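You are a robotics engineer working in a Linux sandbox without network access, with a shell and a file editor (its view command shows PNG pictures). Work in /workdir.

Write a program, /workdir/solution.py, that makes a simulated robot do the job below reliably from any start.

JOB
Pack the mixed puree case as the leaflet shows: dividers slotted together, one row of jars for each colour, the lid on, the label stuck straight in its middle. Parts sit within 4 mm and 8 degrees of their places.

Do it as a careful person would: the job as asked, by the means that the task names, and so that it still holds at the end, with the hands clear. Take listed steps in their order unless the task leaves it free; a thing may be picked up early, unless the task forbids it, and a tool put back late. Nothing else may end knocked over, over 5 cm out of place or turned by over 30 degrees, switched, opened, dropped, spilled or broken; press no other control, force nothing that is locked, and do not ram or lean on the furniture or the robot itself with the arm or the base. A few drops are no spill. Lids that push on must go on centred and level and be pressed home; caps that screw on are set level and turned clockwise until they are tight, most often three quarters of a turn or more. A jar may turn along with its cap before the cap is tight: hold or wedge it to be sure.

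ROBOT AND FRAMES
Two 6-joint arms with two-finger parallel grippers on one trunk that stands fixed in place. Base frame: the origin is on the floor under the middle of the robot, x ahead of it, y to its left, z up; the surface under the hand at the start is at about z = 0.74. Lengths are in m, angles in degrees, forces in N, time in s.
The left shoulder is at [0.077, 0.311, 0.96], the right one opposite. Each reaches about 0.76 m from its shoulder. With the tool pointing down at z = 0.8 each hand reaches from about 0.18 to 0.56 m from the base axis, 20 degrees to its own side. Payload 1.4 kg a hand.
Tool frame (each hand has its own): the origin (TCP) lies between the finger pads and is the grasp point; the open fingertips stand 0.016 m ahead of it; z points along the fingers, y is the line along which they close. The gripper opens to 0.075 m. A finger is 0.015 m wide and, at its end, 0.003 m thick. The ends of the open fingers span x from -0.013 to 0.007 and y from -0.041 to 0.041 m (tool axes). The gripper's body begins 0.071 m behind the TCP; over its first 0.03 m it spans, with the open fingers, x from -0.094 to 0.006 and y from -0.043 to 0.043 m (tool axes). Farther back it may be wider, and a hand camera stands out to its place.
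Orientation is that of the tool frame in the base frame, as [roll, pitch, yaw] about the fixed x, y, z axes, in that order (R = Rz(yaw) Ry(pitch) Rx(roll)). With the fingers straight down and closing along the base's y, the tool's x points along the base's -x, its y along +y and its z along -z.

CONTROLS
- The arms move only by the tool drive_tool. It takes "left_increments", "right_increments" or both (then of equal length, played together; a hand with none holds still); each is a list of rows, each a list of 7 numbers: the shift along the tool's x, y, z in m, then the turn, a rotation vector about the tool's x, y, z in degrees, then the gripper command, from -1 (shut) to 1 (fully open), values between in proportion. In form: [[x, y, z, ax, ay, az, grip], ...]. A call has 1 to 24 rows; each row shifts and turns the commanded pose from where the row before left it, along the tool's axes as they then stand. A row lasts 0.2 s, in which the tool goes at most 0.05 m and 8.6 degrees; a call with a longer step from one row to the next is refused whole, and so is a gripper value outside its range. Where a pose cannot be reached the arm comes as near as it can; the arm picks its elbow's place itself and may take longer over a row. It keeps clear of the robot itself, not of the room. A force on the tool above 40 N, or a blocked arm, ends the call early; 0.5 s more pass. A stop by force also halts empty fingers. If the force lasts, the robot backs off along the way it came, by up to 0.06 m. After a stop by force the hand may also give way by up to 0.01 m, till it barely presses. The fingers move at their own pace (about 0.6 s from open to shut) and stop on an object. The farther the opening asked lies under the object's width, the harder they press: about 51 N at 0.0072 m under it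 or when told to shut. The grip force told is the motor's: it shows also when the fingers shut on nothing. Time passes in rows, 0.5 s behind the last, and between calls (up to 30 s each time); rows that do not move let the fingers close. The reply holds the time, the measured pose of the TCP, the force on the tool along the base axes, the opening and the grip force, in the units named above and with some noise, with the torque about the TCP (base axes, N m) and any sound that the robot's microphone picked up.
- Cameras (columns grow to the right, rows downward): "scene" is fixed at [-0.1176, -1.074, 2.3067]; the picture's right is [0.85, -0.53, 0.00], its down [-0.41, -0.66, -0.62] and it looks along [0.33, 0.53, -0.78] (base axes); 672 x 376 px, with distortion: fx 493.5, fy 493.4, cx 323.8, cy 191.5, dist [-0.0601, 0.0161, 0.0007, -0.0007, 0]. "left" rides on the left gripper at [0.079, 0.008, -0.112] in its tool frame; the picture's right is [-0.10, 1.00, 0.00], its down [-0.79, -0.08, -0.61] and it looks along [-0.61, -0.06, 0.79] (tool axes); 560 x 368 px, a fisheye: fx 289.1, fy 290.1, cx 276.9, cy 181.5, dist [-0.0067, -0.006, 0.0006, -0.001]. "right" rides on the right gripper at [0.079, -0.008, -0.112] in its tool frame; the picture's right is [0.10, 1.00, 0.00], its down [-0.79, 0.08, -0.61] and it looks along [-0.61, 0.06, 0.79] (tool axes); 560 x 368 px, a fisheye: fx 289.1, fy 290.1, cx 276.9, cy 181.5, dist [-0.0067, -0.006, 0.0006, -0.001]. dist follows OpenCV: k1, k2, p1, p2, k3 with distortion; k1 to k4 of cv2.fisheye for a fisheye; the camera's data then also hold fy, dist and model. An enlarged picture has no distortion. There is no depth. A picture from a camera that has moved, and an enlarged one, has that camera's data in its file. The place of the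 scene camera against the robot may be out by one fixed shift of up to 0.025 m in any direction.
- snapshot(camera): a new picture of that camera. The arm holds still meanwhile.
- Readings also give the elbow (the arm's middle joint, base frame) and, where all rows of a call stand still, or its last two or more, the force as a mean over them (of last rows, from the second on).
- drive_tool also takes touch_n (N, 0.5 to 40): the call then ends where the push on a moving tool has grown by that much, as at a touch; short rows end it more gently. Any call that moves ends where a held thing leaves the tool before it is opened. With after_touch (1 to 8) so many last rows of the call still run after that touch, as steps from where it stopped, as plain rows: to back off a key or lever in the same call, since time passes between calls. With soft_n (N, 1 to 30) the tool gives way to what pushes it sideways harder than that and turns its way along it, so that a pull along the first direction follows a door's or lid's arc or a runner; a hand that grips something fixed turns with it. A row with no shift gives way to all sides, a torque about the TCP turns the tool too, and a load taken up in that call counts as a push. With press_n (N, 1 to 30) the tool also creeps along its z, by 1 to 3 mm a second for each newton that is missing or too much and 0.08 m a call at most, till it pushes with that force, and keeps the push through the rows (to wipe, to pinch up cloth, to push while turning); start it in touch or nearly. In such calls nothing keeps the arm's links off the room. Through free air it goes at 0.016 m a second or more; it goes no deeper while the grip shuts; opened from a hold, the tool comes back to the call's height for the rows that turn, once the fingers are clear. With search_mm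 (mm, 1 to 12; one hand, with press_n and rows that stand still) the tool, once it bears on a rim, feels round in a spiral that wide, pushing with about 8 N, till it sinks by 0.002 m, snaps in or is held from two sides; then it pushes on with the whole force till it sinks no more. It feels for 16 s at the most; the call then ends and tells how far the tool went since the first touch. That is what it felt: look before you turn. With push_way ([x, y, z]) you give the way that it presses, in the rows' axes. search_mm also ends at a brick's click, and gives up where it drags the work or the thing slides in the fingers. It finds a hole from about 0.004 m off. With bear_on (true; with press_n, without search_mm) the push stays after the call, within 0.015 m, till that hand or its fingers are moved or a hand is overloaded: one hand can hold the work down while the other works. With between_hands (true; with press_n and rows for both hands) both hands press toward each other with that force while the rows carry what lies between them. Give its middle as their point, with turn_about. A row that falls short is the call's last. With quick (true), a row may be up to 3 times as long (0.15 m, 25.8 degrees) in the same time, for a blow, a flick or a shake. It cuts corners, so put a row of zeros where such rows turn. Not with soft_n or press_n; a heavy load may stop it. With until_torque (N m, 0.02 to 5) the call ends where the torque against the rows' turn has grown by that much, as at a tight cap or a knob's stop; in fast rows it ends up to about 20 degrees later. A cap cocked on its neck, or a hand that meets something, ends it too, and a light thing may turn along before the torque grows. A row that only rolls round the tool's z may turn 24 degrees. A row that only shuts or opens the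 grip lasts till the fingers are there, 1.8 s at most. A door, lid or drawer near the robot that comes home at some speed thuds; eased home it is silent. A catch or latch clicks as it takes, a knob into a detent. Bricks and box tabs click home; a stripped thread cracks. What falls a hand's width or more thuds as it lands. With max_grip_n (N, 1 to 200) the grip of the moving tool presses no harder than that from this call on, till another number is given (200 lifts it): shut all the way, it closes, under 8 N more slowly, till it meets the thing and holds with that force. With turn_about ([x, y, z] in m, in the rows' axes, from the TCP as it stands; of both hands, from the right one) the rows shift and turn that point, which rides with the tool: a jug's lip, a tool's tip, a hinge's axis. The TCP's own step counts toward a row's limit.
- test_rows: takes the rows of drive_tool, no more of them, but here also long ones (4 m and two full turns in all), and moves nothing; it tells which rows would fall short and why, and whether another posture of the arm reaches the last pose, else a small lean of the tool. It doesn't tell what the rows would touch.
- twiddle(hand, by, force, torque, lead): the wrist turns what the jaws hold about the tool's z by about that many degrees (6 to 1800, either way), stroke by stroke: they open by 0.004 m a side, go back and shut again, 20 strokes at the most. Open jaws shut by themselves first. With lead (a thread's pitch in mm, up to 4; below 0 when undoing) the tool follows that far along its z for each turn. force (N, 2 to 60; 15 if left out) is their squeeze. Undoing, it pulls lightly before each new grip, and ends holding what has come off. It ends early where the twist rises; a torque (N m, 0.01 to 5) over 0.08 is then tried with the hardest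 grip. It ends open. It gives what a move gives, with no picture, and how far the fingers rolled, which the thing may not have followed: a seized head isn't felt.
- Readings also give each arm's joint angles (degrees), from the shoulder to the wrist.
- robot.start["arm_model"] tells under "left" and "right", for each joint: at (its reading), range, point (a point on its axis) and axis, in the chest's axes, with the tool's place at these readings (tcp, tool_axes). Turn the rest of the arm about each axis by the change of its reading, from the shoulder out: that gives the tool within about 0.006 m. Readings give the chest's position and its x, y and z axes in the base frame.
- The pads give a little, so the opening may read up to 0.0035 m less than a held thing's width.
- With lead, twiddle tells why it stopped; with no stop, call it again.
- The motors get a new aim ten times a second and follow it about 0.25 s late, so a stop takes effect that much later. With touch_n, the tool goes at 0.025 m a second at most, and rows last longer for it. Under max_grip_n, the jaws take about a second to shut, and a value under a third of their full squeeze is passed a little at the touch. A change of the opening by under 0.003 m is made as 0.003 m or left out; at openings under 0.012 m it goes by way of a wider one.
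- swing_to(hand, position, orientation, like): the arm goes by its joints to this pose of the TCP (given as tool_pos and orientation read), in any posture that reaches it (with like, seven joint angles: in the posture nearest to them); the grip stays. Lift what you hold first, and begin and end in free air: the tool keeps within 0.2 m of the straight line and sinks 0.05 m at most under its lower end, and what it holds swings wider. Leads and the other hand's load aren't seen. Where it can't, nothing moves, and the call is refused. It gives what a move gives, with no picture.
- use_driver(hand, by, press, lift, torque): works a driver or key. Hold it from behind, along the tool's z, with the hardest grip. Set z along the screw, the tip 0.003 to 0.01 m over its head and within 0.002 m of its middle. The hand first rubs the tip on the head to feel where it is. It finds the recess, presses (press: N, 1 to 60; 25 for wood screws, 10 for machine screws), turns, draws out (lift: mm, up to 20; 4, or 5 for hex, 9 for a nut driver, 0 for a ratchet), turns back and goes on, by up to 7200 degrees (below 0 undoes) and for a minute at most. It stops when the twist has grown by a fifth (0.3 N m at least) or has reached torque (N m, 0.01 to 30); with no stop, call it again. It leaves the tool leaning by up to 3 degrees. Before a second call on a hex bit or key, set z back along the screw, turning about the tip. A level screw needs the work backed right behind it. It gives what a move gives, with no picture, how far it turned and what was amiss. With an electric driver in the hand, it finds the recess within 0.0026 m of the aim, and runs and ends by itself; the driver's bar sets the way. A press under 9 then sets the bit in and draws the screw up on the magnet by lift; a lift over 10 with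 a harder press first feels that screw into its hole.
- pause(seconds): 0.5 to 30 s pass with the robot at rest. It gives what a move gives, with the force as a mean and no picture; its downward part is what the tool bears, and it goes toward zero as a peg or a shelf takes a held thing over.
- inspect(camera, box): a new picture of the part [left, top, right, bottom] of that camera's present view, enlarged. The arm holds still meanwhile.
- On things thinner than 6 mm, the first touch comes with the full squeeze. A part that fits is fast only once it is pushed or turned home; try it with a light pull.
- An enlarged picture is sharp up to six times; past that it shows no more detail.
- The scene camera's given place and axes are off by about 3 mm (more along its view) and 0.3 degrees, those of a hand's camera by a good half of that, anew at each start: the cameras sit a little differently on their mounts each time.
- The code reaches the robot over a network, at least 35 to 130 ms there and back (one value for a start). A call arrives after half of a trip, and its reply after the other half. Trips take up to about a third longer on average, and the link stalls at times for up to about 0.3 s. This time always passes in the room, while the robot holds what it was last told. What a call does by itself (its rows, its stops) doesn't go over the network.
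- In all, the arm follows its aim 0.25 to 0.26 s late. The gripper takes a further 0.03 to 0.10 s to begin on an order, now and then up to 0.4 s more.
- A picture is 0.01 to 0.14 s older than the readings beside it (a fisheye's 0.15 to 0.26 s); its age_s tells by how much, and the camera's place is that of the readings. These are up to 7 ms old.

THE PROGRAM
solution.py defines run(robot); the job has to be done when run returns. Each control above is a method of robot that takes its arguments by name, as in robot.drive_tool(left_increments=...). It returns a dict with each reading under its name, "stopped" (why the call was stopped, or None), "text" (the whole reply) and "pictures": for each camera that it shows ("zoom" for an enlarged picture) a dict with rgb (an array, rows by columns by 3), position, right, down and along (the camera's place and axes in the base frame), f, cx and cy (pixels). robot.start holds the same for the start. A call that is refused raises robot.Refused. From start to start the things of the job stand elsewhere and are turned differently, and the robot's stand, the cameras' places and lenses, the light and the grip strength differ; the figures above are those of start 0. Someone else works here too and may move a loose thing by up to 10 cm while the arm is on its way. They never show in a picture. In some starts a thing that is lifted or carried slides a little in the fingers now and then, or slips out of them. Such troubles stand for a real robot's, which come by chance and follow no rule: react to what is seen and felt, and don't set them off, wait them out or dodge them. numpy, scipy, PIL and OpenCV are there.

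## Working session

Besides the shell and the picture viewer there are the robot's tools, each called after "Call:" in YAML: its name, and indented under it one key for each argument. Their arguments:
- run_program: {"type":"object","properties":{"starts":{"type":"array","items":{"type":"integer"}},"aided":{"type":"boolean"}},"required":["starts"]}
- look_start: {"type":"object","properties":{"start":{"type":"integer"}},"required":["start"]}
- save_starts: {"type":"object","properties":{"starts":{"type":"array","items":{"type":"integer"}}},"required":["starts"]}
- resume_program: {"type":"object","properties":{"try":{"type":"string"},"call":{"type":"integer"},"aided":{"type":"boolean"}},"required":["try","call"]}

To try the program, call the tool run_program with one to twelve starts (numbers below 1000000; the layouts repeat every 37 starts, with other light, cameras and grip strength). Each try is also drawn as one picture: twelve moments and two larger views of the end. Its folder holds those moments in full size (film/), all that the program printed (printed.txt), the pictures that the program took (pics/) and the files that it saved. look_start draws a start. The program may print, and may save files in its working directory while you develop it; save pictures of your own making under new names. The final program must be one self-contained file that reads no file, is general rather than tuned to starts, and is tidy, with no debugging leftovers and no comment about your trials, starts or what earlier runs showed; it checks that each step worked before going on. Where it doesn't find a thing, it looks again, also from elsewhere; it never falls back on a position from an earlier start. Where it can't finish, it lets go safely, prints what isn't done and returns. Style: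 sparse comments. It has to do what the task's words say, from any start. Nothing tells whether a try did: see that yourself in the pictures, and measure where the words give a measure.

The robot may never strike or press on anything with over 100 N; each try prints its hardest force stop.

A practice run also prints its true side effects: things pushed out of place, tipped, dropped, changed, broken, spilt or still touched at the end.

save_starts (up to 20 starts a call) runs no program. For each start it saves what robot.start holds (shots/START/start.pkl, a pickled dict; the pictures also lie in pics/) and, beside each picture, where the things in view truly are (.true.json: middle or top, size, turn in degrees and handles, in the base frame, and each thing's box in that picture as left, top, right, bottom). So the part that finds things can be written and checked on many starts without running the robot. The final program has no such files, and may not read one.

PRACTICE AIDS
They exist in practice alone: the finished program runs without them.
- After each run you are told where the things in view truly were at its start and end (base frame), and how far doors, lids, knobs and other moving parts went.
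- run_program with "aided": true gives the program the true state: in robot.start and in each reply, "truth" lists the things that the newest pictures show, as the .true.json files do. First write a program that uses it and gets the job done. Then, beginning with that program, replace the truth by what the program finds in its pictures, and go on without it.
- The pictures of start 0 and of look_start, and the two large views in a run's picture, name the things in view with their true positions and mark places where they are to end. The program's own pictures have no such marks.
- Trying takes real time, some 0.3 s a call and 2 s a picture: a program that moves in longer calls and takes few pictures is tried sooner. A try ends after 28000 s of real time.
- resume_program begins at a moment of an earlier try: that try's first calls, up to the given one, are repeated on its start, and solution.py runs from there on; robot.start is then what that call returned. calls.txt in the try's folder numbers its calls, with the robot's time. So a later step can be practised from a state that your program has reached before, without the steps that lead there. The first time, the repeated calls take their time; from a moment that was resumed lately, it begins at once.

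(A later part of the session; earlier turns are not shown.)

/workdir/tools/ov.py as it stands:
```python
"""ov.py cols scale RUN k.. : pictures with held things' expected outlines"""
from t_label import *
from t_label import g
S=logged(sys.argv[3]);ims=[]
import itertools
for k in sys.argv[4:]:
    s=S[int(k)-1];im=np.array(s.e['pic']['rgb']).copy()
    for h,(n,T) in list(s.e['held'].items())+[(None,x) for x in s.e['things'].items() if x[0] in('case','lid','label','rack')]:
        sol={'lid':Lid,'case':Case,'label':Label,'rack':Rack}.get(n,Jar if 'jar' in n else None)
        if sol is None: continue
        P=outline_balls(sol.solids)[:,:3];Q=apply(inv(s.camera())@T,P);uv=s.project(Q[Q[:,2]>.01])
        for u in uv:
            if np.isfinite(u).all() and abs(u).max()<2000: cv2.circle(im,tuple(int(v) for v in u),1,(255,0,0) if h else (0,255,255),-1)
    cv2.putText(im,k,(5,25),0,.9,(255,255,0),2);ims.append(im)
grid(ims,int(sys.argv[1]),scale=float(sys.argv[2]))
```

View /tmp/m.png

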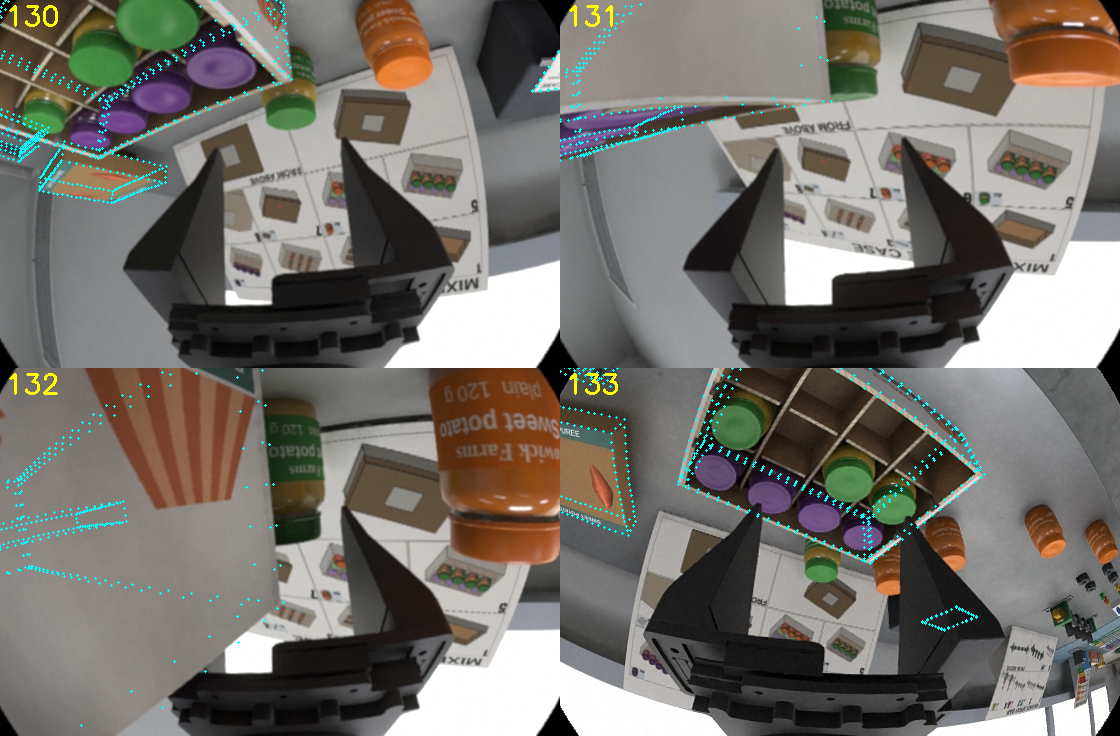

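```bash
cd /workdir; cat src/track.py; grep -n "class Jar" -A75 src/models.py; awk -F'[#/ ]' '$2>=130 && $2<=150' runs/057_start52/log.txt | grep -vE " (cap|spot|sink) " | grep "jar 4" | cut -c1-200 | head -30
```

```text
def sample(img, uv):
    uv = np.asarray(uv, np.float32)
    flat = uv.reshape(-1, 2)
    pad = -len(flat) % 512
    flat = np.concatenate([flat, np.zeros((pad, 2), np.float32)]).reshape(-1, 512, 2)
    out = cv2.remap(img, flat, None, cv2.INTER_LINEAR, borderMode=cv2.BORDER_REPLICATE)
    out = out.reshape(-1, *img.shape[2:])
    return out[:len(out) - pad].reshape(*uv.shape[:-1], *img.shape[2:])


def edge(a, b, side, channel=0, width=0., step=.005):
    """Samples on a line: point, tangent, the way to the brighter side, channel, ridge width."""
    a, b = np.asarray(a, float), np.asarray(b, float)
    n = max(2, int(np.linalg.norm(b - a) / step))
    P = a + (b - a) * ((np.arange(n) + .5) / n)[:, None]
    rest = np.r_[(b - a) / np.linalg.norm(b - a), side, channel, width]
    return np.c_[P, np.tile(rest, (n, 1))]


def nudge(T, d):
    """Shift and turn a pose in its own frame."""
    return T @ pose(d[:3], rotmat(d[3:]))


def profiles(view, T, E, maps, free, reach):
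    """Edge strength across each visible sample, and how a change of pose moves the sample."""
    P = E[:, :3]
    uv = view.project(apply(T, P))
    along = view.project(apply(T, P + 1e-4 * E[:, 3:6])) - uv
    across = view.project(apply(T, P + 1e-4 * E[:, 6:9])) - uv
    along /= np.linalg.norm(along, axis=1, keepdims=True) + 1e-12
    normal = np.c_[-along[:, 1], along[:, 0]]
    scale = (normal * across).sum(1)
    normal *= np.where(scale < 0, -1, 1)[:, None]
    seen = (uv > 2).all(1) & (uv < [view.w - 3, view.h - 3]).all(1) & (sample(free, uv) > .99)
    seen &= apply(T, P)[:, 2] > .01
    E, P, uv, along, normal, scale = E[seen], P[seen], uv[seen], along[seen], normal[seen], abs(scale[seen])
    if len(E) < 4:
        return None
    offs = np.arange(-reach, reach + .1, .5)
    grid = uv[:, None] + offs[None, :, None] * normal[:, None]
    half = np.maximum(E[:, 10] * scale * 5e3, np.where(E[:, 10] > 0, .9, 0))[:, None, None] * normal[:, None]
    score = np.zeros(grid.shape[:2])
    for c, img in enumerate(maps):
        m = E[:, 9] == c
        if not m.any():
            continue
        n, t = normal[m, None], 1.5 * along[m, None]

        def rise(g):
            return sum(sample(img, g + n + k * t) - sample(img, g - n + k * t) for k in (-1, 0, 1)) / 3
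        up, down = rise(grid[m] - half[m]), -rise(grid[m] + half[m])
        ridge = np.sqrt(np.maximum(up, 0) * np.maximum(down, 0))
        score[m] = np.where(E[m, 10:] > 0, ridge, up)
    score *= sample(free, grid) > .99
    J = np.stack([((view.project(apply(nudge(T, d), P)) - uv) * normal).sum(1) for d in np.eye(6) * 1e-5], 1) / 1e-5
    return np.maximum(score, 0), J, seen


def track(view, T, E, maps, free, cov, strong=.25, noise=1., slack=1.):
    """Fit a model's pose in the camera to the picture's edges, given its likely pose and spread."""
    rng = np.random.default_rng(0)
    L = np.linalg.cholesky(cov + 1e-12 * np.eye(6))
    got = profiles(view, T, E, maps, free, 1)
    if got is None:
        return None
    spread = np.percentile(np.linalg.norm(got[1] @ L, axis=1), 80)
    reach = int(np.clip(3 * spread, 4, 40))
    z = np.zeros(6)
    if reach > 4:
        score, J, _ = profiles(view, T, E, maps, free, reach)
        score = np.minimum(score / strong, 1.5).astype(np.float32)
        pick = slice(None, None, max(1, len(J) // 120))
        score, A = score[pick], 2 * (J @ L)[pick]
        Z = rng.normal(size=(2500, 6)) * 1.3
        for blur in (reach / 8, reach / 12, reach / 18, 1., .7, .5):
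            blur = max(blur, .5)
            soft = cv2.dilate(score, np.ones((1, 2 * int(blur * 1.5) + 1), np.uint8))
            soft = np.pad(cv2.GaussianBlur(soft, (0, 1), 2 * blur), ((0, 0), (1, 1)))
            at = np.clip(np.rint(Z @ A.T).astype(int) + 2 * reach + 1, 0, 4 * reach + 2)
            value = soft[np.arange(len(A)), at].mean(1) - .004 * (Z ** 2).sum(1)
            best = Z[np.argsort(-value)[:50]]
            z = best[0]
            stir = np.linalg.cholesky(np.linalg.inv(A.T @ A / len(A) / (2 * blur) ** 2 * 6 + 4 * np.eye(6)))
            Z = np.r_[best, best[rng.integers(50, size=1500)] + rng.normal(size=(1500, 6)) @ stir.T]
    d = L @ z
    for reach, tol in ((4, 1.5), (3, 1.), (2, .7), (2, .7)):
        got = profiles(view, nudge(T, d), E, maps, free, reach + 1)
        if got is None:
            return None
        score, J, seen = got
        offs = np.arange(-reach - 1, reach + 1.1, .5)
        k = np.argmax((score * np.exp(-.5 * (offs / (1.5 * reach)) ** 2))[:, 1:-1], 1) + 1
        i = np.arange(len(k))
        for _ in range(2):
            k = np.clip(k + (score[i, k + 1] > score[i, k]) - 1 * (score[i, k - 1] > score[i, k]), 1, len(offs) - 2)
        a, b, c = score[i, k - 1], score[i, k], score[i, k + 1]
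        miss = offs[k] + np.clip(.25 * (a - c) / np.minimum(a - 2 * b + c, -1e-9), -.5, .5)
        clear = np.clip(b / strong * 2 - .6, 0, 1) * (b >= np.maximum(a, c))
        A, z0 = J @ L, np.linalg.solve(L, d)
        dz = np.zeros(6)
        for _ in range(5):
            w = clear / (1 + ((miss - A @ dz) / tol / slack) ** 2) ** 2 / noise ** 2
            H = A.T @ (w[:, None] * A) + np.eye(6)
            dz = np.linalg.solve(H, A.T @ (w * miss) - z0)
        d = L @ (z0 + dz)
    miss = miss - A @ dz
    good = np.zeros(len(E), bool)
    good[seen] = (clear > .5) & (abs(miss) < slack)
    info = J.T @ (w[:, None] * J)
    return {'T': nudge(T, d), 'info': info, 'pull': np.linalg.solve(info + 1e-3 * np.eye(6), J.T @ (w * miss)),
            'cov': L @ np.linalg.inv(H) @ L.T, 'good': good, 'seen': seen, 'shift': d, 'miss': miss,
            'share': good.sum() / seen.sum(), 'count': int(good.sum()), 'odd': np.linalg.norm(z0 + dz)}
117:class Jar(Thing):
118-    PROFILE = [(.068, 0), (.068, .021), (.0665, .022), (.055, .022), (.046, .0255), (.004, .0255), (0, .022), (0, 0)]
119-    ROUND = np.array([rz(t)[:, 0] for t in np.linspace(0, 2 * np.pi, 48, endpoint=False)])
120-    HUES = {'purple': (.6, -1), 'green': (-1, .4), 'orange': (1, .1)}
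121-    strong, noise, slack, enough, weight, width = .15, 1.5, 1.5, 16, .17, .044
122-    solids, hull = [block(-.02, .02, -.02, .02, 0, .068)], block(-.0255, .0255, -.0255, .0255, 0, .068)
123-
124-    def __init__(self, colour, index):
125-        self.colour, self.name = colour, f'{colour} jar {index + 1}'
126-
127-    def edges(self, eye):
128-        out, round_ = self.ROUND, self.ROUND @ rz(np.pi / 2).T
129-        E = [np.c_[r * out + [0, 0, z], round_, -out, np.zeros((48, 2))] for z, r in self.PROFILE[1:-1]]
130-        for z0, z1, r in ((.056, .066, .022), (.006, .036, .0255)):
131-            for s in (1, -1):
132-                a = np.arctan2(eye[1], eye[0]) + s * np.arccos(min(1, r / np.hypot(*eye[:2])))
133-                n = np.array([np.cos(a), np.sin(a), 0])
134-                E.append(edge(r * n + [0, 0, z0], r * n + [0, 0, z1], -n, step=.003))
135-        E = np.concatenate(E)
136-        ray = [0, 0, .04] - eye
137-        across = np.linalg.svd(ray[None])[2][1:]
138-        flat = (E[:, :3] - eye) @ across.T / ((E[:, :3] - eye) @ ray)[:, None] * (ray @ ray)
139-        hull = ConvexHull(flat).equations
140-        gap = flat @ hull[:, :2].T + hull[:, 2]
141-        normal = hull[np.argmax(gap, 1), :2] @ across
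142-        tangent = E[:, 3:6] @ across.T @ across
143-        along = abs((normal * tangent).sum(1)) < .25 * np.linalg.norm(tangent, axis=1)
144-        E[:, 6:9] = -normal
145-        cap = np.c_[.0213 * out + [0, 0, .0677], round_, -out, np.ones(48), np.zeros(48)]
146-        opaque = abs(E[:, 2] - .046) > .008
147-        return np.r_[E[(gap.max(1) > -.00008) & along & opaque], cap[out @ -ray > .4 * np.hypot(*ray[:2])]]
148-
149-    def maps(self, shot):
150-        a, b = self.HUES[self.colour]
151-        return [np.clip(a * shot.rg + b * shot.gb, 0, 1.1), np.log(shot.rgb.mean(2) + .08)]
152-
153-    def held(self, first, shot, T):
154-        """The jar's pose in the hand, from how its print and cap have moved since the first picture."""
155-        eye = apply(inv(T), shot.mount[:3, 3])
156-        z = np.arange(.005, .068, .0013)
157-        line = [*zip(np.interp(z, *np.transpose(self.PROFILE[-2:0:-1])), z), *[(r, .068) for r in np.arange(-.024, -.017, .0013)]]
158-        turns = np.arctan2(eye[1], eye[0]) + np.linspace(-.8, .8, 18)
159-        return slide(first, shot, T, np.array([rz(t) @ [r, 0, z] for t in turns for r, z in line]), self.maps)
160-
161-    def shows_cap(self, shot, T):
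162-        """Whether the picture has the cap of this colour where pose T has it; None if that's hidden."""
163-        out = self.ROUND
164-        hue, seen = shot.at(shot.colour(self.colour), apply(T, .012 * out + [0, 0, .068]))
165-        if seen.mean() < .6:
166-            return None
167-        E = np.c_[.0213 * out + [0, 0, .0677], out @ rz(np.pi / 2).T, -out, np.ones(48), np.zeros(48)]
168-        spread = np.diag([2, 2, 1.5, 1, 1, 1]) ** 2 * 1e-6
169-        fit = track(shot, inv(shot.camera()) @ T, E, self.maps(shot), shot.free, spread, .12, 1.5, 1.2)
170-        LOG('cap', self.name, fit, hue.mean(), seen.mean())
171-        return bool(fit) and fit['count'] >= 13 and fit['odd'] < 4 and hue[seen].mean() > .7
172-
173-
174-class Lid(Thing):
175-    """The origin is the middle of the top face."""
176-    name, pattern, level, yaws = 'lid', LID_PATTERN, .7965, range(0, 180, 5)
177-    A, B, BAND, H, WALL = .125, .0927, .0705, .028, .003
178-    GROUND, z, lift, strong, weight, width = (.135, .103), .7965, .001, .1, .05, .028
179-    solids = [block(-A, A, -B, B, -H, 0)]
180-
181-    def edges(self, eye):
182-        a, b, c, h = self.A, self.B, self.BAND, self.H
183-        E = []
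184-        for s in (1, -1):
185-            E += [edge([-a + .004, s * y, 0], [a - .004, s * y, 0], [0, side, 0], step=.007) for y, side in ((c, -s), (b, s))]
186-            E += [edge([s * a, t * (c + .003), 0], [s * a, t * (b - .003), 0], [s, 0, 0]) for t in (1, -1)]
187-            if s * eye[1] > b + .04:
188-                E.append(edge([-a + .004, s * b, -h], [a - .004, s * b, -h], [0, 0, 1], step=.01))
189-            if s * eye[0] > a + .04:
190-                E.append(edge([s * a, -b + .004, -h], [s * a, b - .004, -h], [0, 0, 1], step=.01))
191-            elif s * eye[0] < a - .01:
192-                E.append(edge([s * a, -c + .004, 0], [s * a, c - .004, 0], [-s, 0, 0]))
#130/672 check left green jar 4 n52/60 odd0.5 d[-0.1  0.8 -0.3] [0. 0. 0.]
#131/674 check left green jar 4 n21/23 odd0.4 d[-0.4 -0.6 -0.3] [ 0.  0. -0.]
#132/676 note trouble the green jar 4 is not where it was
#146/715 check left green jar 4 n45/47 odd0.3 d[3.7 1.1 0. ] [-0. -0.  0.]
#146/715 check right green jar 4 n34/35 odd0.2 d[-0.1 -0.3 -0. ] [-0. -0. -0.]
#146/715 check right green jar 4 n56/57 odd1.1 d[ 0.3 -1.6  0. ] [-0.  -0.  -0.1]
#146/715 check left green jar 4 n29/29 odd0.9 d[0.6 0.7 0.7] [ 0.  -0.1  0. ]
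#146/715 check right green jar 4 n54/56 odd1.1 d[-0.9  1.2 -0.5] [0.  0.1 0.1]
#146/715 check left green jar 4 n52/55 odd0.8 d[-1.2 -0.5 -0.6] [ 0.   0.1 -0.1]
#146/715 check right green jar 4 n62/64 odd0.4 d[ 0.5 -0.4  0.1] [-0. -0. -0.]
#146/715 check left green jar 4 n56/80 odd1.2 d[-1.5  0.  -1.2] [ 0.1  0.1 -0.1]
#146/715 check right green jar 4 n49/49 odd0.8 d[-0.2  1.2  0.2] [ 0.  -0.   0.1]
#146/715 check left green jar 4 n30/39 odd0.6 d[ 0.3 -0.7  0.7] [-0. -0. -0.]
#146/715 check right green jar 4 n58/65 odd0.3 d[-0.   0.3  0.4] [ 0. -0.  0.]
#146/715 check right green jar 4 n51/51 odd0.7 d[0.2 0.5 1. ] [ 0.1 -0.   0. ]
#146/715 check left green jar 4 n34/67 odd0.9 d[-1.4 -0.1 -1. ] [ 0.1  0.1 -0.1]
#146/715 check left green jar 4 n56/78 odd0.6 d[-0.3  0.3 -1.1] [ 0.1  0.1 -0. ]
#146/715 check left orange jar 4 n22/22 odd0.3 d[ 2.5 -1.7  0.1] [ 0.  -0.   0.2]
#146/715 check left orange jar 4 n77/85 odd0.4 d[0.6 0.3 0.1] [ 0. -0. -0.]
#146/715 check left orange jar 4 n65/89 odd0.8 d[-0.2  0.9 -0. ] [ 0. -0.  0.]
#146/715 check left orange jar 4 n82/90 odd0.6 d[-0.6 -0.6  0.3] [-0. -0.  0.]
#146/715 check right orange jar 4 n94/94 odd0.5 d[-0.7  0.1  0.3] [ 0. -0.  0.]
#146/715 check right orange jar 4 n47/48 odd0.9 d[ 1.  -0.6 -0.1] [-0. -0.  0.]
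#146/715 check left orange jar 4 n78/94 odd0.8 d[ 0.6 -0.3  0.8] [-0.  -0.1 -0. ]
#146/715 check left orange jar 4 n48/52 odd0.5 d[ 0.5 -0.1  0.5] [-0. -0.  0.]
#146/715 check right orange jar 4 n71/71 odd0.4 d[ 0.3 -0.4 -0.2] [-0. -0. -0.]
#146/715 check left orange jar 4 n83/95 odd0.5 d[ 0.4 -0.1  0.7] [-0.  -0.1  0. ]
#146/715 check right orange jar 4 n48/58 odd0.4 d[-0.5  0.5  0.3] [0. 0. 0.]
#146/715 direct green jar 4 left 64 (2.13 -0.475 0) (2.54 -0.221 0) [-28.5  -0. ]
#147/718 check left green jar 4 n53/64 odd0.8 d[-0.5  0.7 -0.9] [ 0.   0.1 -0. ]
```

```bash
cd /workdir; grep -n "def fit_thing" -B1 -A28 src/*.py | cut -d- -f3- | cut -c1-170; cat src/dbg.py | sed -n 1,45p; cat src/job.py
```

```text
src/models.py:220:def fit_thing(shot, thing, T, cov, room=None):
    """Track a thing from its likely pose in the camera; None where the picture doesn't bear it out."""
    E = thing.edges(inv(T)[:3, 3])
    if room:
        E = E[~room.hides(shot.camera()[:3, 3], apply(shot.camera() @ T, E[:, :3]))]
    fit = len(E) >= thing.enough and track(shot, T, E, thing.maps(shot), shot.free, cov, thing.strong, thing.noise, thing.slack)
    return fit if fit and fit['count'] >= thing.enough else None


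def find_jars(shots, colour, count=6):
    """Places where the pictures agree on a cap of that colour, with the share of agreement."""
    top = floor_grid(TABLE + .068, (.1, .85, -.62, .6))
    r = np.hypot(*np.mgrid[-11:12, -11:12]) * CELL
    disc, ring = [(m / m.sum()).astype(np.float32) for m in (r < .0185, (r > .026) & (r < .032))]
    total, weight, views = 0, 1e-6, 0
    for shot in shots:
        cap, seen = shot.at(shot.colour(colour), top)
        eye = shot.camera()[:3, 3]
        slant = (eye[2] - top[..., 2]) / np.linalg.norm(top - eye, axis=-1)
        w = (cv2.filter2D(seen.astype(np.float32), -1, disc) > .97) * (slant > .42) * slant ** 2
        body, below = shot.at(shot.colour('tinted'), top - [0, 0, .045])
        score = cv2.filter2D(cap, -1, disc) - .3 * cv2.filter2D(cap * seen, -1, ring) - .5 * (1 - body) * below
        total, weight, views = total + w * score, weight + w, views + (w > 0)
    score = (total / (weight + .05)).astype(np.float32)
    return [(v, top[i, j, :2], views[i, j]) for i, j, v in peaks(score, count, .045)]


import pickle, traceback, warnings
warnings.simplefilter("ignore")
np.set_printoptions(precision=1, suppress=True, linewidth=200)
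SHOTS = []
CALLS = [0]
class Counted:
    def __init__(s, robot): s._r = robot; s.start = robot.start; s.Refused = robot.Refused
    def __getattr__(s, k):
        f = getattr(s._r, k)
        def g(**kw):
            r = f(**kw); CALLS[0] += 1
            return r
        return g
def LOG(*a):
    out = []
    if a[0] == 'text' and not a[1]: return
    if a[0] == 'job': globals()['JOB'] = a[1]; return
    if a[0] == 'state': save_state(a[1], 'state_%d.pkl' % CALLS[0]); a = ('state', len(a[1].undone()))
    for x in a:
        if isinstance(x, dict): out.append('n%d/%d odd%.1f d%s %s' % (x['count'], x['seen'].sum(), x['odd'], x['shift'][:3] * 1e3, np.degrees(x['shift'][3:])))
        elif isinstance(x, np.ndarray) and x.shape == (4, 4): out.append('(%.4f %.4f %.4f|%s)' % (*x[:3, 3], Rot.from_matrix(x[:3, :3]).as_euler('xyz', degrees=True)))
        elif isinstance(x, tuple): out.append('(' + ' '.join('%.3g' % v for v in x) + ')')
        elif isinstance(x, (float, np.floating)): out.append('%.4g' % x)
        else: out.append(str(x))
    if a[0] == 'check' and a[3] is None or a[0] == 'way': return
    with open('log.txt', 'a') as f: f.write('#%d/%d ' % (len(SHOTS), CALLS[0]) + ' '.join(out) + '\n')
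def _picture(self, arm):
    reply = self.robot.snapshot(camera=arm.hand)
    q0 = arm.q.copy()
    s = Shot(reply['pictures'][arm.hand], arm)
    SHOTS.append(dict(q0=q0, q=arm.q.copy(), tag='', truth=reply.get('truth'), tool=arm.tool(), in_hand=arm.in_hand, hand=arm.hand, pic=s.pic, opening=arm.opening, link=s.link, mount=arm.mount, err=arm.err.copy(),
                      held={h: (a.held.name, a.tool() @ a.in_hand) for h, a in self.arms.items() if a.held},
                      things={t.name: self.where(t) for t in self.standing + list(self.packed) + list(self.strays)}))
    return s
Bench.picture = _picture
MOVES = []
_follow = Arm.follow
def _f(self, path, *a, **k):
    q0, way = self.q.copy(), self.way.copy()
    _follow(self, path, *a, **k)
    MOVES.append(dict(hand=self.hand, k=len(SHOTS), n=len(path), q0=q0, way0=way, way=self.way.copy(), q=self.q.copy(), want=path[-1] - self.play, cmd=ik(self.hand, self.cmd)[0], w=self.held.weight if self.held else 0, bias=self.bias.copy(), fr=self.friction.copy()))
Arm.follow = _f
_init = Shot.__init__


class Job(Righting):
    def get_clear(self):
        for arm in sorted(self.arms.values(), key=lambda arm: arm.tool()[2, 3], reverse=self.troubles % 3 < 2):
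            self.withdraw(arm)
            self.park(arm)

    def look_again(self):
        free = [arm for arm in (self.right, self.left) if not arm.held]
        close, wide = [], []
        for arm in free:
            arm.fingers(.075)
            self.cal.loosen('case', .004, .03)
            close += self.circle(arm, self.case, [(0, 33, .26), (20, 25, .24)])
            if len(free) == 2:
                wide += self.tour(arm, WIDE + MORE[:2] if self.troubles < 3 else WIDE + MORE)
            self.park(arm)
        if wide:
            self.count_cells(close)
            self.count_jars(close + wide)
            self.find_strays(close + wide)

    def take_stock(self):
        """Look at whatever is unknown or may have changed, and make room for the work."""
        if self.troubles:
            if isinstance(self.right.held, Strip):
                self.measure_held(self.picture(self.right))
            self.get_clear()
        if self.lid_on:
            return
        if self.surveyed:
            self.look_again()
        else:
            self.survey()
        if not self.strays:
            self.arrange()
        if not (self.strays or self.left.held or self.right.held):
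            self.unblock()

    def undone(self):
        parts = [thing.name for thing in self.strips + self.jars if thing not in self.packed]
        return parts + ['lid'] * (not self.closed) + ['label'] * (not self.stuck)

    def next_step(self):
        if any(isinstance(arm.held, Jar) for arm in self.arms.values()):
            return self.unload_jar
        if self.strays and not self.right.held:
            return self.right_jar
        if any(strip not in self.packed for strip in self.strips):
            return self.pack_strip
        if any(jar not in self.packed for jar in self.jars):
            return self.pack_jar
        return self.stick_label if self.closed else self.close_case

    def attempt(self, step):
        """Run a step; gives what went wrong, if anything."""
        try:
            step()
        except (RuntimeError, ValueError, LookupError, TypeError, cv2.error, self.robot.Refused) as why:
            LOG('note', 'trouble', str(why) if isinstance(why, Trouble) else traceback.format_exc())
            return str(why) or 'an unforeseen fault'
        return None

    def work(self):
        """Take the steps in their order; after trouble, take stock and go on. Gives the reason for giving up."""
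        why, fewest = not self.surveyed, 99
        for _ in range(90):
            LOG('state', self)
            why = why and self.attempt(self.take_stock) or self.attempt(self.next_step())
            if self.stuck:
                return None
            if why:
                self.troubles += 1
            elif len(self.undone()) < fewest:
                self.troubles, fewest = 0, len(self.undone())
            if self.troubles > 6:
                return why
        return 'the work does not get on'

    def finish(self):
        """Set down what is held, and take both hands away."""
        for self.troubles in range(3):
            self.attempt(self.get_clear)
            for arm in self.arms.values():
                if arm.held:
                    self.attempt(lambda: self.put_back(arm))
            if not (self.attempt(self.get_clear) or self.left.held or self.right.held):
                return


def run(robot):
    job = Job(robot)
    LOG('job', job)
    why = job.work()
    job.finish()
    if why:
        print(f'Not done: {", ".join(job.undone())}. Gave up because {why}.')
```

```bash
cd /workdir; for s in 39 40 42 45 50; do echo == $s; grep -E " (note|stopped) " runs/057_start$s/log.txt | cut -c1-150 | head -24; done
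```

```text
== 39
#99/585 note caught green jar 2 0.04559 [0. 0.]
#99/595 note caught green jar 2 0.04517 [-2.5 -2.4]
#132/833 note strain 1.496
#132/833 note lid plan (0.5559 -0.2480 0.7693|[ 0.  0. -7.]) [ 15. -90.  18.  12.]
#135/856 note trouble the case is not seen under the lid
#148/923 note label plan (0.7069 0.3260 0.8157|[  0.    0.  -60.2]) 1 [ 8. 90. 29.]
#161/991 note pin (0.4941 -0.0303 0.8328|[-180.    48.  -117.7])
== 40
#31/82 note slide right (0.5569 -0.0692 0.7400|[ 0.   0.  -2.4]) (0.5131 -0.0699 0.7400|[  0.    0.  -18.4]) (-0.1165 -0.0111 0.0736|[180.  40. -90.])
#46/137 note caught long strip 1 0.06062 0
#46/148 note caught long strip 1 0.05617 2.5
#46/157 note caught long strip 1 0.05541 -2.5
#46/175 note caught long strip 1 0.04084 5
#46/186 note caught long strip 1 0.04112 -5
#46/187 note trouble the long strip 1 is caught on its way
#157/950 note strain 1.145
#157/950 note lid plan (0.5148 -0.4995 0.7693|[ 0.   0.  -3.5]) [-15. -90.  30.  18.]
#165/1006 note label plan (0.6790 0.2931 0.8151|[  0.    0.  -79.5]) 1 [ 16. -90.  29.]
#174/1062 note pin (0.5101 -0.0926 0.8345|[ 180.    16.  -155.3])
== 42
#25/62 note slide right (0.4948 -0.0740 0.7400|[ 0.   0.  91.1]) (0.5249 -0.0437 0.7400|[ 0.   0.  83.1]) (-0.0681 0.0860 0.0736|[180.  40. 180.])
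#66/326 note caught short strip 3 0.04462 0
#66/335 note caught short strip 3 0.04254 2.5
#66/354 note caught short strip 3 0.03775 -2.5
#66/366 note caught short strip 3 0.03587 5
#66/385 note caught short strip 3 0.02308 -5
#66/386 note trouble the short strip 3 is caught on its way
#73/429 note caught short strip 3 0.04141 0
#73/441 note caught short strip 3 0.03983 2.5
#73/451 note caught short strip 3 0.0379 -2.5
#73/464 note caught short strip 3 0.03726 5
#73/483 note caught short strip 3 0.02557 -5
#73/484 note trouble the short strip 3 is caught on its way
#81/516 note caught short strip 3 0.06208 0
#81/535 note caught short strip 3 0.03212 2.5
#81/545 note caught short strip 3 0.03227 -2.5
#81/556 note caught short strip 3 0.03094 5
#81/565 note caught short strip 3 0.03173 -5
#81/566 note trouble the short strip 3 is caught on its way
#100/674 note loose purple jar 2 0
#100/674 note lost purple jar 2 the purple jar 2 came loose
#100/674 stopped left the purple jar 2 slipped out
#100/674 note trouble the purple jar 2 slipped out
#149/942 note loose green jar 2 0
== 45
#37/124 note trouble the case is not where it was
#105/597 note caught green jar 2 0.04889 [0. 0.]
#138/836 note strain 1.583
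#138/836 note lid plan (0.4540 -0.4391 0.7693|[ 0.   0.  -6.6]) [-15.  90.  36.  24.]
#147/892 note label plan (0.6391 0.3489 0.8157|[  0.    0.  -91.7]) -1 [  8. -90.  29.]
#155/939 note pin (0.3757 -0.0594 0.8348|[-180.    16.  -142.7])
== 50
#31/85 note slide right (0.5816 -0.1888 0.7400|[ 0.   0.  82.9]) (0.4567 -0.1888 0.7400|[  0.    0.  106.8]) (-0.0054 0.0860 0.0771|[180.  16. 180.])
#111/674 note caught green jar 4 0.04868 [0. 0.]
#129/806 note caught orange jar 1 0.04999 [0. 1.]
#129/816 note caught orange jar 1 0.05016 [-1.7 -2. ]
#138/885 note strain 1.804
#138/885 note lid plan (0.5466 -0.5806 0.7697|[ 0.   0.  -0.4]) [30. 90. 12. 12.]
#147/944 note label plan (0.7492 0.1780 0.8164|[  0.    0.  -93.3]) -1 [-16.  90.  29.]
#156/1010 note pin (0.4866 -0.1759 0.8345|[ 180.    16.  -103.9])
```

```bash
cd /workdir; for d in runs/05[3-7]_start*; do grep -B3 -E "jar [0-9] is not where it was" $d/log.txt | grep -vE " (cap|spot|sink|state) " | cut -c1-110 | sed "s|^|$(basename $d) |" ; done | grep -v start52 | head -70; cat src/room.py | sed -n 30,96p; grep -n "def at" -A8 src/shot.py
```

```text
056_start41 #78/467 direct purple jar 3 left 64 (3.42 -0.978 0) (3.84 -0.863 0.006) [ 28.5 -57. ]
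056_start41 #79/470 check left purple jar 3 n72/83 odd0.6 d[-1.5 -0.1  0.3] [-0.  -0.  -0.1]
056_start41 #80/472 check left purple jar 3 n31/33 odd1.8 d[-0.4  2.6 -1.5] [0.1 0.1 0.1]
056_start41 #81/474 note trouble the purple jar 3 is not where it was
056_start41 --
056_start41 #99/536 direct purple jar 3 left 64 (2.18 -0.981 0) (3.91 -0.876 0.006) [ 28.5 -57. ]
056_start41 #100/539 check left purple jar 3 n72/82 odd0.4 d[0.1 0.5 0.2] [-0. -0. -0.]
056_start41 #101/541 check left purple jar 3 n38/39 odd1.4 d[-0.5  1.  -1.3] [0.  0.1 0. ]
056_start41 #102/543 note trouble the purple jar 3 is not where it was
056_start41 --
056_start41 #116/582 direct purple jar 3 left 64 (2.2 -0.982 0) (3.91 -0.877 0.006) [ 28.5 -57. ]
056_start41 #117/585 check left purple jar 3 n73/85 odd0.4 d[0.2 0.6 0.2] [-0. -0.  0.]
056_start41 #118/587 check left purple jar 3 n40/40 odd1.0 d[-0.6  0.4 -1. ] [ 0.   0.1 -0. ]
056_start41 #119/589 note trouble the purple jar 3 is not where it was
056_start42 #38/182 check left case n95/95 odd2.7 d[-1.2  2.6 -0.6] [ 0.1 -0.  -0.2]
056_start42 #38/183 clear purple jar 1 [450. 300. 740.]
056_start42 #39/186 note trouble the purple jar 1 is not where it was
056_start42 --
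056_start42 #40/190 check left case n106/106 odd0.2 d[ 0.6 -0.7 -0.1] [0. 0. 0.]
056_start42 #41/192 check left case n97/97 odd0.8 d[-0.4  0.7 -0.3] [ 0.  -0.  -0.1]
056_start42 #41/193 clear purple jar 1 [450. 300. 740.]
056_start42 #42/196 note trouble the purple jar 1 is not where it was
056_start42 --
056_start42 #43/200 check left case n104/104 odd0.2 d[ 0.3 -0.3 -0. ] [0. 0. 0.]
056_start42 #44/202 check left case n96/96 odd1.2 d[-0.8  1.  -0.3] [ 0.1  0.  -0. ]
056_start42 #44/203 clear purple jar 1 [450. 300. 740.]
056_start42 #45/206 note trouble the purple jar 1 is not where it was
056_start42 --
056_start42 #46/210 check left case n104/104 odd0.5 d[-0.2 -0.8  0.3] [-0.  0. -0.]
056_start42 #47/212 check left case n97/97 odd1.2 d[ 0.7  0.8 -0.5] [ 0.1 -0.   0.1]
056_start42 #47/213 clear purple jar 1 [450. 300. 740.]
056_start42 #48/216 note trouble the purple jar 1 is not where it was
056_start42 --
056_start42 #49/220 check left case n107/107 odd0.2 d[ 0.4 -0.2  0.1] [0.  0.  0.1]
056_start42 #50/222 check left case n95/95 odd1.1 d[-0.6  1.  -0.2] [ 0.1  0.  -0. ]
056_start42 #50/223 clear purple jar 1 [450. 300. 740.]
056_start42 #51/226 note trouble the purple jar 1 is not where it was
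056_start45 #49/313 direct purple jar 2 left 16 (0.0931 0.0607 0) (1.29 -1.55 0) [-28.5 -57. ]
056_start45 #50/316 note trouble the purple jar 2 is not where it was
057_start42 #169/1063 direct green jar 4 left 56 (1.63 -0.474 0) (2.31 -0.0444 0) [-28.5  -0. ]
057_start42 #170/1067 check left green jar 4 n54/59 odd0.5 d[0.2 1.6 0.2] [-0. -0. -0.]
057_start42 #171/1069 check left green jar 4 n41/42 odd0.6 d[ 0.8 -1.3  0.2] [ 0.  -0.  -0.1]
057_start42 #172/1071 note trouble the green jar 4 is not where it was
057_start42 --
057_start42 #186/1110 direct green jar 4 left 56 (1.6 -0.474 0) (2.31 -0.0451 0) [-28.5  -0. ]
057_start42 #187/1113 check left green jar 4 n56/64 odd0.5 d[-0.4  1.3  0.2] [-0. -0. -0.]
057_start42 #188/1115 check left green jar 4 n41/42 odd0.5 d[ 0.5 -1.4 -0.1] [ 0.  0. -0.]
057_start42 #189/1117 note trouble the green jar 4 is not where it was
    return np.c_[apply(T, balls[:, :3]), balls[:, 3]]


def thinned(balls):
    return balls[(np.arange(len(balls)) % 3 == 0) | (balls[:, 3] > .01)]


def arm_balls(hand, q):
    """Spheres that cover the upper arm, the forearm and the wrist's motors."""
    (_, shoulder, elbow, wrist, cross, _), axes, _ = chain(hand, q)
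    along = rz(q[0]) @ ry(q[1] + q[2] - np.pi / 2)[:, 0]
    limbs = [np.linspace(shoulder, elbow, 5)[1:], np.linspace(wrist - .2 * along, wrist + .015 * along, 6)]
    motors = [cross + .035 * axes[4], cross + .07 * axes[4], (wrist + cross) / 2 + .045 * axes[4]]
    return np.r_[np.c_[np.concatenate(limbs), [.044] * 10], np.c_[motors, [.035] * 3]]


def ball_gap(A, B):
    return (cdist(A[:, :3], B[:, :3]) - A[:, 3:] - B[:, 3]).min()


def in_view(camera, P, balls):
    """Which points lie in a hand camera's picture and behind none of the balls."""
    Q, B = apply(inv(camera), P), apply(inv(camera), balls[:, :3])
    Q, far = Q / np.linalg.norm(Q, axis=1, keepdims=True), np.linalg.norm(B, axis=1)
    hidden = (Q @ B.T / far > np.cos((balls[:, 3] + .006) / far))[:, (far > .07) & (B[:, 2] > .02)].any(1)
    return (abs(Q[:, :2]) < np.outer(np.sinc(np.arccos(Q[:, 2]) / np.pi), [.9, .6])).all(1) & ~hidden


def shoulder_gap(hand, balls):
    return (np.hypot(balls[:, 0] - .06, balls[:, 1] - .3 * SIDE[hand]) - balls[:, 3]).min() - .09


class Room:
    """What stands around a hand: blocks, jars and the other arm."""

    def __init__(self, blocks, jars, balls):
        self.turns = np.array([T[:3, :3] for T, _ in blocks])
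        self.centres = np.array([apply(T, solid[0]) for T, solid in blocks])
        self.halves = np.array([solid[1] for _, solid in blocks])
        self.jars, self.balls = np.reshape(jars, (-1, 3)), np.reshape(balls, (-1, 4))

    def distances(self, P):
        """From each point to the nearest block or jar."""
        d = abs((P - self.centres[:, None]) @ self.turns) - self.halves[:, None]
        near = (np.linalg.norm(np.maximum(d, 0), axis=2) + np.minimum(d.max(2), 0)).min(0)
        low = P[:, 2] < .9
        d = P[low] - self.jars[:, None]
        for radius, height in ((.0255, .052), (.022, .068)) if d.size else ():
            out, up = np.hypot(d[..., 0], d[..., 1]) - radius, d[..., 2] - height
            d_jars = np.hypot(np.maximum(out, 0), np.maximum(up, 0)) + np.minimum(np.maximum(out, up), 0)
            near[low] = np.minimum(near[low], d_jars.min(0))
        return near

    def gap(self, balls, floor=TABLE):
        gap = (np.minimum(self.distances(balls[:, :3]), balls[:, 2] - floor) - balls[:, 3]).min()
        return min(gap, ball_gap(thinned(balls), self.balls) - .018) if len(self.balls) else gap

    def hides(self, eye, P):
        """Which points lie behind a block or a jar."""
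        rays = (eye - P) / np.linalg.norm(eye - P, axis=1, keepdims=True)
        Q = P + np.arange(.008, .16, .006)[:, None, None] * rays
        return (self.distances(Q.reshape(-1, 3)) < .002).reshape(-1, len(P)).any(0)

    def shows(self, eye, P):
        """Whether the other arm leaves the view of a point open."""
        ray = np.c_[np.linspace(eye, P, 12)[:-2], np.linspace(.01, .025, 10)]
        return not len(self.balls) or ball_gap(ray, self.balls[self.balls[:, 3] > 0]) > 0
67:    def at(self, img, P):
68-        """A map's values at points in the room, and whether each is in sight."""
69-        uv, seen = self.in_sight(apply(inv(self.camera()), P))
70-        return sample(img, uv), seen
71-
72-    def colour(self, name):
73-        """How much each pixel has a named look, from 0 to 1."""
74-        if name not in self.looks:
75-            rg, gb = self.rg, self.gb
```

```bash
cd /workdir; awk -F'[#/ ]' '$2>=28 && $2<=60' runs/056_start42/log.txt | grep -vE " (cap|spot|sink|state|check) " | cut -c1-170 | head -30; cat runs/056_start42/printed.txt; cat src/shift.py; cd tools; timeout 200 python ov.py 2 1 056_start42 38 39 42 45
```

```text
#32/92 held long strip 1 n5/7 odd0.6 d[-0.   0.5  0. ] [ 0.   0.  -0.1]
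#32/102 note caught long strip 1 0.06053 0
#32/125 note caught long strip 1 0.04646 2.5
#32/137 note caught long strip 1 0.04596 -2.5
#32/150 note caught long strip 1 0.04557 5
#32/161 note caught long strip 1 0.04863 -5
#32/162 note trouble the long strip 1 is caught on its way
#35/172 held long strip 1 n0/7 odd0.0 d[0. 0. 0.] [0. 0. 0.]
#36/175 note trouble the case is not where it was
#38/183 clear purple jar 1 [450. 300. 740.]
#39/186 note trouble the purple jar 1 is not where it was
#41/193 clear purple jar 1 [450. 300. 740.]
#42/196 note trouble the purple jar 1 is not where it was
#44/203 clear purple jar 1 [450. 300. 740.]
#45/206 note trouble the purple jar 1 is not where it was
#47/213 clear purple jar 1 [450. 300. 740.]
#48/216 note trouble the purple jar 1 is not where it was
#50/223 clear purple jar 1 [450. 300. 740.]
#51/226 note trouble the purple jar 1 is not where it was
#51/231 text ["right hand out of reach, approached as far as the arm can: row 1 (row 1: the arm can't take that pose from this posture; short by 0.0 m and 3.0 degrees)"]
Not done: long strip 1, long strip 2, short strip 1, short strip 2, short strip 3, purple jar 1, purple jar 2, purple jar 3, purple jar 4, green jar 1, green jar 2, green jar 3, green jar 4, orange jar 1, orange jar 2, orange jar 3, orange jar 4, lid, label. Gave up because the purple jar 1 is not where it was.


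WALL_JAWS = .016
STANDARDS = (7, .11, 1.9), (99, .075, 50)


def wall_grips():
    """The hand's poses on the top of the case's walls."""
    c = Case
    places = [(x, (c.B + c.OUTER[1]) / 2, 0) for x in (0, -c.PITCH, c.PITCH, -.09, .09)]
    places += [((c.A + c.OUTER[0]) / 2, y, np.pi / 2) for y in (0, -c.PITCH / 2, c.PITCH / 2, -.06, .06)]
    for (x, y, heading), F, back, tilt in product(places, (pose(), HALF_TURN), (0, np.pi), D([16, 5, 28, 40])):
        yield F @ pose([x, y, c.H - .013], aim(heading + back, tilt)) @ inv(TIP)


class Shifting(Labelling):
    """Slides the case a little where the hands can't do all the work at its place."""

    def imagine(self, case, gone=()):
        """A copy of what is known, with the case at another pose and some things gone from the table."""
        trial = copy(self)
        trial.cal, trial.packed = copy(self.cal), dict(self.packed)
        trial.standing = [thing for thing in self.standing if thing not in gone]
        trial.cal.x, trial.cal.P = self.cal.x.copy(), self.cal.P.copy()
        trial.cal.put('case', case)
        return trial

    def loaded(self):
        return sum(thing.weight for thing in self.packed) > .4

    def can_pick(self, jar, gone=()):
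        P = self.where(jar)[:3, 3]
        return any(any(self.holds(arm, self.room(arm, [jar, *gone], True), P, WIDE_JAWS + .004)) for arm in self.arms.values())

    def shadowed(self, case, spare=0.):
        """The jars that the case would keep the hands from, at a pose or that much nearer to them."""
        jars = []
        for jar in self.standing:
            way = (self.where(jar) - case)[:3, 3]
            if isinstance(jar, Jar) and np.linalg.norm(way) < .3:
                trial = self.imagine(shifted(case, spare * way / np.linalg.norm(way)))
                trial.margin += 5 * spare
                if not trial.can_pick(jar) and self.can_pick(jar, [self.case, *self.packed]):
                    jars.append(jar)
        return jars

    def workable(self, case, lid_holds, margin, strain, gone=()):
        """Whether all that is left to do can be done with the case at that pose."""
        trial, arm = self.imagine(case, self.jars), self.right
        trial.margin = margin
        if arm.held is self.lid:
            if not trial.lid_put(lid_paths(arm.in_hand), trial.room(arm, alone=True), strain):
                return False
        elif not any(trial.lid_plans(lid_holds, strain)):
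            return False
        trial.standing = [thing for thing in self.standing if thing not in gone]
        for strip in self.strips:
            if strip in self.rack.strips and not trial.plan_strip(strip):
                return False
            if arm.held is strip and not trial.strip_seats(strip, inv(arm.in_hand)):
                return False
            trial.packed[strip] = self.seat(strip)
        trial = trial.imagine(case, self.jars)
        for colour in Jar.HUES:
            jars = [jar for jar in self.jars if jar.colour == colour and jar not in self.packed]
            trial.packed.update(zip(jars, self.open_cells(colour)))
            for jar in jars:
                cell = trial.packed.pop(jar)
                if not any(trial.puts(cell)):
                    return False
                trial.packed[jar] = cell
        return any(trial.label_plans(raised(case, Case.H + Lid.WALL)))

    def in_the_way(self, case):
        """The things that the case would meet on its way to a pose."""
        balls = np.concatenate([carry(between(self.where(self.case), case, s), outline_balls(Case.solids)) for s in (.25, .5, .75, 1)])
        met = []
        for thing in self.standing:
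            T = self.where(thing)
            if isinstance(thing, Jar):
                if np.hypot(*(balls[:, :2] - T[:2, 3]).T).min() < .04:
                    met.append(thing)
            elif thing is not self.case:
                if (abs(apply(inv(T), balls[:, :3])[:, :2]) < thing.GROUND).all(1).any():
                    met.append(thing)
        return met

    def plan_shift(self, budget, *demands):
        """The nearest pose of the case that suits, the jars in its way, and a hand's grip to slide it by."""
        C, turns = self.where(self.case), [0] if self.loaded() else range(-24, 25, 8)
        steps = np.array([0, .015, .03, .044, .06, .08, .1, .125, .15, .18])
        moves = [(np.hypot(dx, dy) / .04 + 1.5 * (np.hypot(dx, dy) > .045) + abs(turn) / 25, dx, dy, turn) for turn in turns
                 for dx in np.r_[steps, -steps[1:]] for dy in (0, .03, -.03, .06, -.06, .1, -.1)]
        best, deadline = (budget, None), time.process_time() + 90
        for cost, dx, dy, turn in sorted(moves)[1:]:
            if cost > best[0] or time.process_time() > deadline:
                break
            T = pose(C[:3, 3] + [dx, dy, 0], rz(D(turn)) @ C[:3, :3])
            met = self.in_the_way(T)
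            if cost + len(met) < best[0] and all(isinstance(thing, Jar) for thing in met) and self.workable(T, *demands, met):
                met += [jar for jar in self.shadowed(T, .012) if jar not in met]
                if cost + len(met) < best[0] and self.plan_slide(T, met) and all(self.plan_clear(jar, T) for jar in met):
                    best = cost + len(met), (T, met)
        return best[1]

    def plan_slide(self, case, gone=()):
        """A free hand and its grip on a wall for sliding the case to a pose."""
        C, load, plans = self.where(self.case), sum(thing.weight for thing in self.packed), []
        way = (inv(C) @ case)[:3, 3]
        for arm in self.arms.values():
            rooms = [trial.room(arm, gone, True) for trial in (self, self.imagine(case))]
            for G in wall_grips() if not arm.held else ():
                if all(self.reaches(arm, T @ G, .04) and self.fits(arm, room, T @ G, WALL_JAWS, .001) for T, room in zip((C, case), rooms)):
                    lever = abs(np.cross(way, G[:3, 3])[2]) / (np.linalg.norm(way) + .001)
                    plans.append(((.3 + load) * lever / .03 + .2 / min(arm.solve(T @ G)[1] for T in (C, case)), arm, G))
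        return min(plans, key=lambda plan: plan[0])[1:] if plans else None

    def plan_clear(self, jar, case):
        """A way to stand a jar where the case won't meet it: hand, tilt, heading, spot and heading there."""
        picks, later = self.picks(jar), self.imagine(case)
        clear = {tuple(P) for P in later.free_spots(jar)}
        spots = [P for P in self.free_spots(jar) if picks and tuple(P) in clear]
        for P in sorted(spots, key=lambda P: np.linalg.norm(P - self.where(jar)[:3, 3])):
            there = self.picks(jar, P)
            ways = [(picks[key][0] + there[key][0], key) for key in picks if key in there and not key[0].held]
            if ways and later.picks(jar, P):
                key = min(ways, key=lambda way: way[0])[1]
                return *key, picks[key][1], P, there[key][1]
        return None

    def clear_jar(self, jar, case):
        plan = self.plan_clear(jar, case)
        if plan is None:
            raise Trouble(f'there is nowhere to put the {jar.name}')
        arm, tilt, heading, *there = plan
        LOG('clear', jar.name, there[0] * 1e3)
        self.lift_jar(arm, jar, heading, tilt)
        self.stand_jar(arm, jar, *there)

    def slide_case(self, case):
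        plan = self.plan_slide(case)
        if plan is None:
            raise Trouble('there is no way to slide the case')
        arm, G = plan
        self.park(arm.partner)
        self.cal.loosen('case')
        self.circle(arm, self.case, [(0, 33, .24)])
        C = self.where(self.case)
        LOG('note', 'slide', arm.hand, C, case, G)
        arm.fingers(WALL_JAWS)
        self.travel(arm, raised(C @ G, .04))
        if not self.check(self.picture(arm), self.case, .35):
            raise Trouble('the case is not where it was')
        C = self.where(self.case)
        arm.line(C @ G, .006)
        arm.settle(C @ G, .0015)
        learnt = arm.bias.copy(), arm.friction.copy()
        try:
            if not .001 < arm.fingers(0, 40, 4) < .012:
                raise Trouble('the fingers missed the wall of the case')
            lead = np.zeros(3)
            for _ in range(7):
                arm.line(shifted(case @ G, lead), .004)
                short = arm.miss(case @ G)[0] * [1, 1, 0]
                LOG('slid', arm.opening, short * 1e3, lead * 1e3)
                if np.linalg.norm(short) < .003 or short @ lead < 0:
                    break
                lead += short * min(1, .012 / np.linalg.norm(short))
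        finally:
            arm.bias, arm.friction = learnt
            arm.relax()
            arm.fingers(WALL_JAWS, rows=3)
            self.stand(self.case, arm.tool() @ inv(G))
        arm.line(raised(arm.tool(), .05), .008)
        arm.fingers(.075)
        self.circle(arm, self.case, [(0, 33, .26), (25, 28, .22)])
        self.park(arm)

    def unblock(self):
        """Move a jar aside that keeps the hands from all jars of the next colour."""
        jars = [jar for jar in self.jars if jar in self.standing]
        due = [jar for jar in jars if jar.colour == jars[0].colour]
        if not any(map(self.can_pick, due)):
            for jar, other in product(due, jars[len(due):]):
                if self.can_pick(jar, [other]) and self.can_pick(other):
                    return self.clear_jar(other, self.where(self.case))

    def arrange(self):
        """See to it that the case stands where the hands can finish it."""
        holds = self.lid_holds() if self.lid in self.standing else []
        for _ in range(4):
            case = self.where(self.case)
            standards, self.arranged = STANDARDS[self.arranged:], True
            for budget, margin, strain in standards:
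                if self.workable(case, holds, .07, 1.1 * strain) and not self.shadowed(case, .002):
                    return
                if plan := self.plan_shift(budget, holds, margin, strain):
                    break
            else:
                return
            case, jars = plan
            for jar in jars:
                self.clear_jar(jar, case)
            self.slide_case(case)
```

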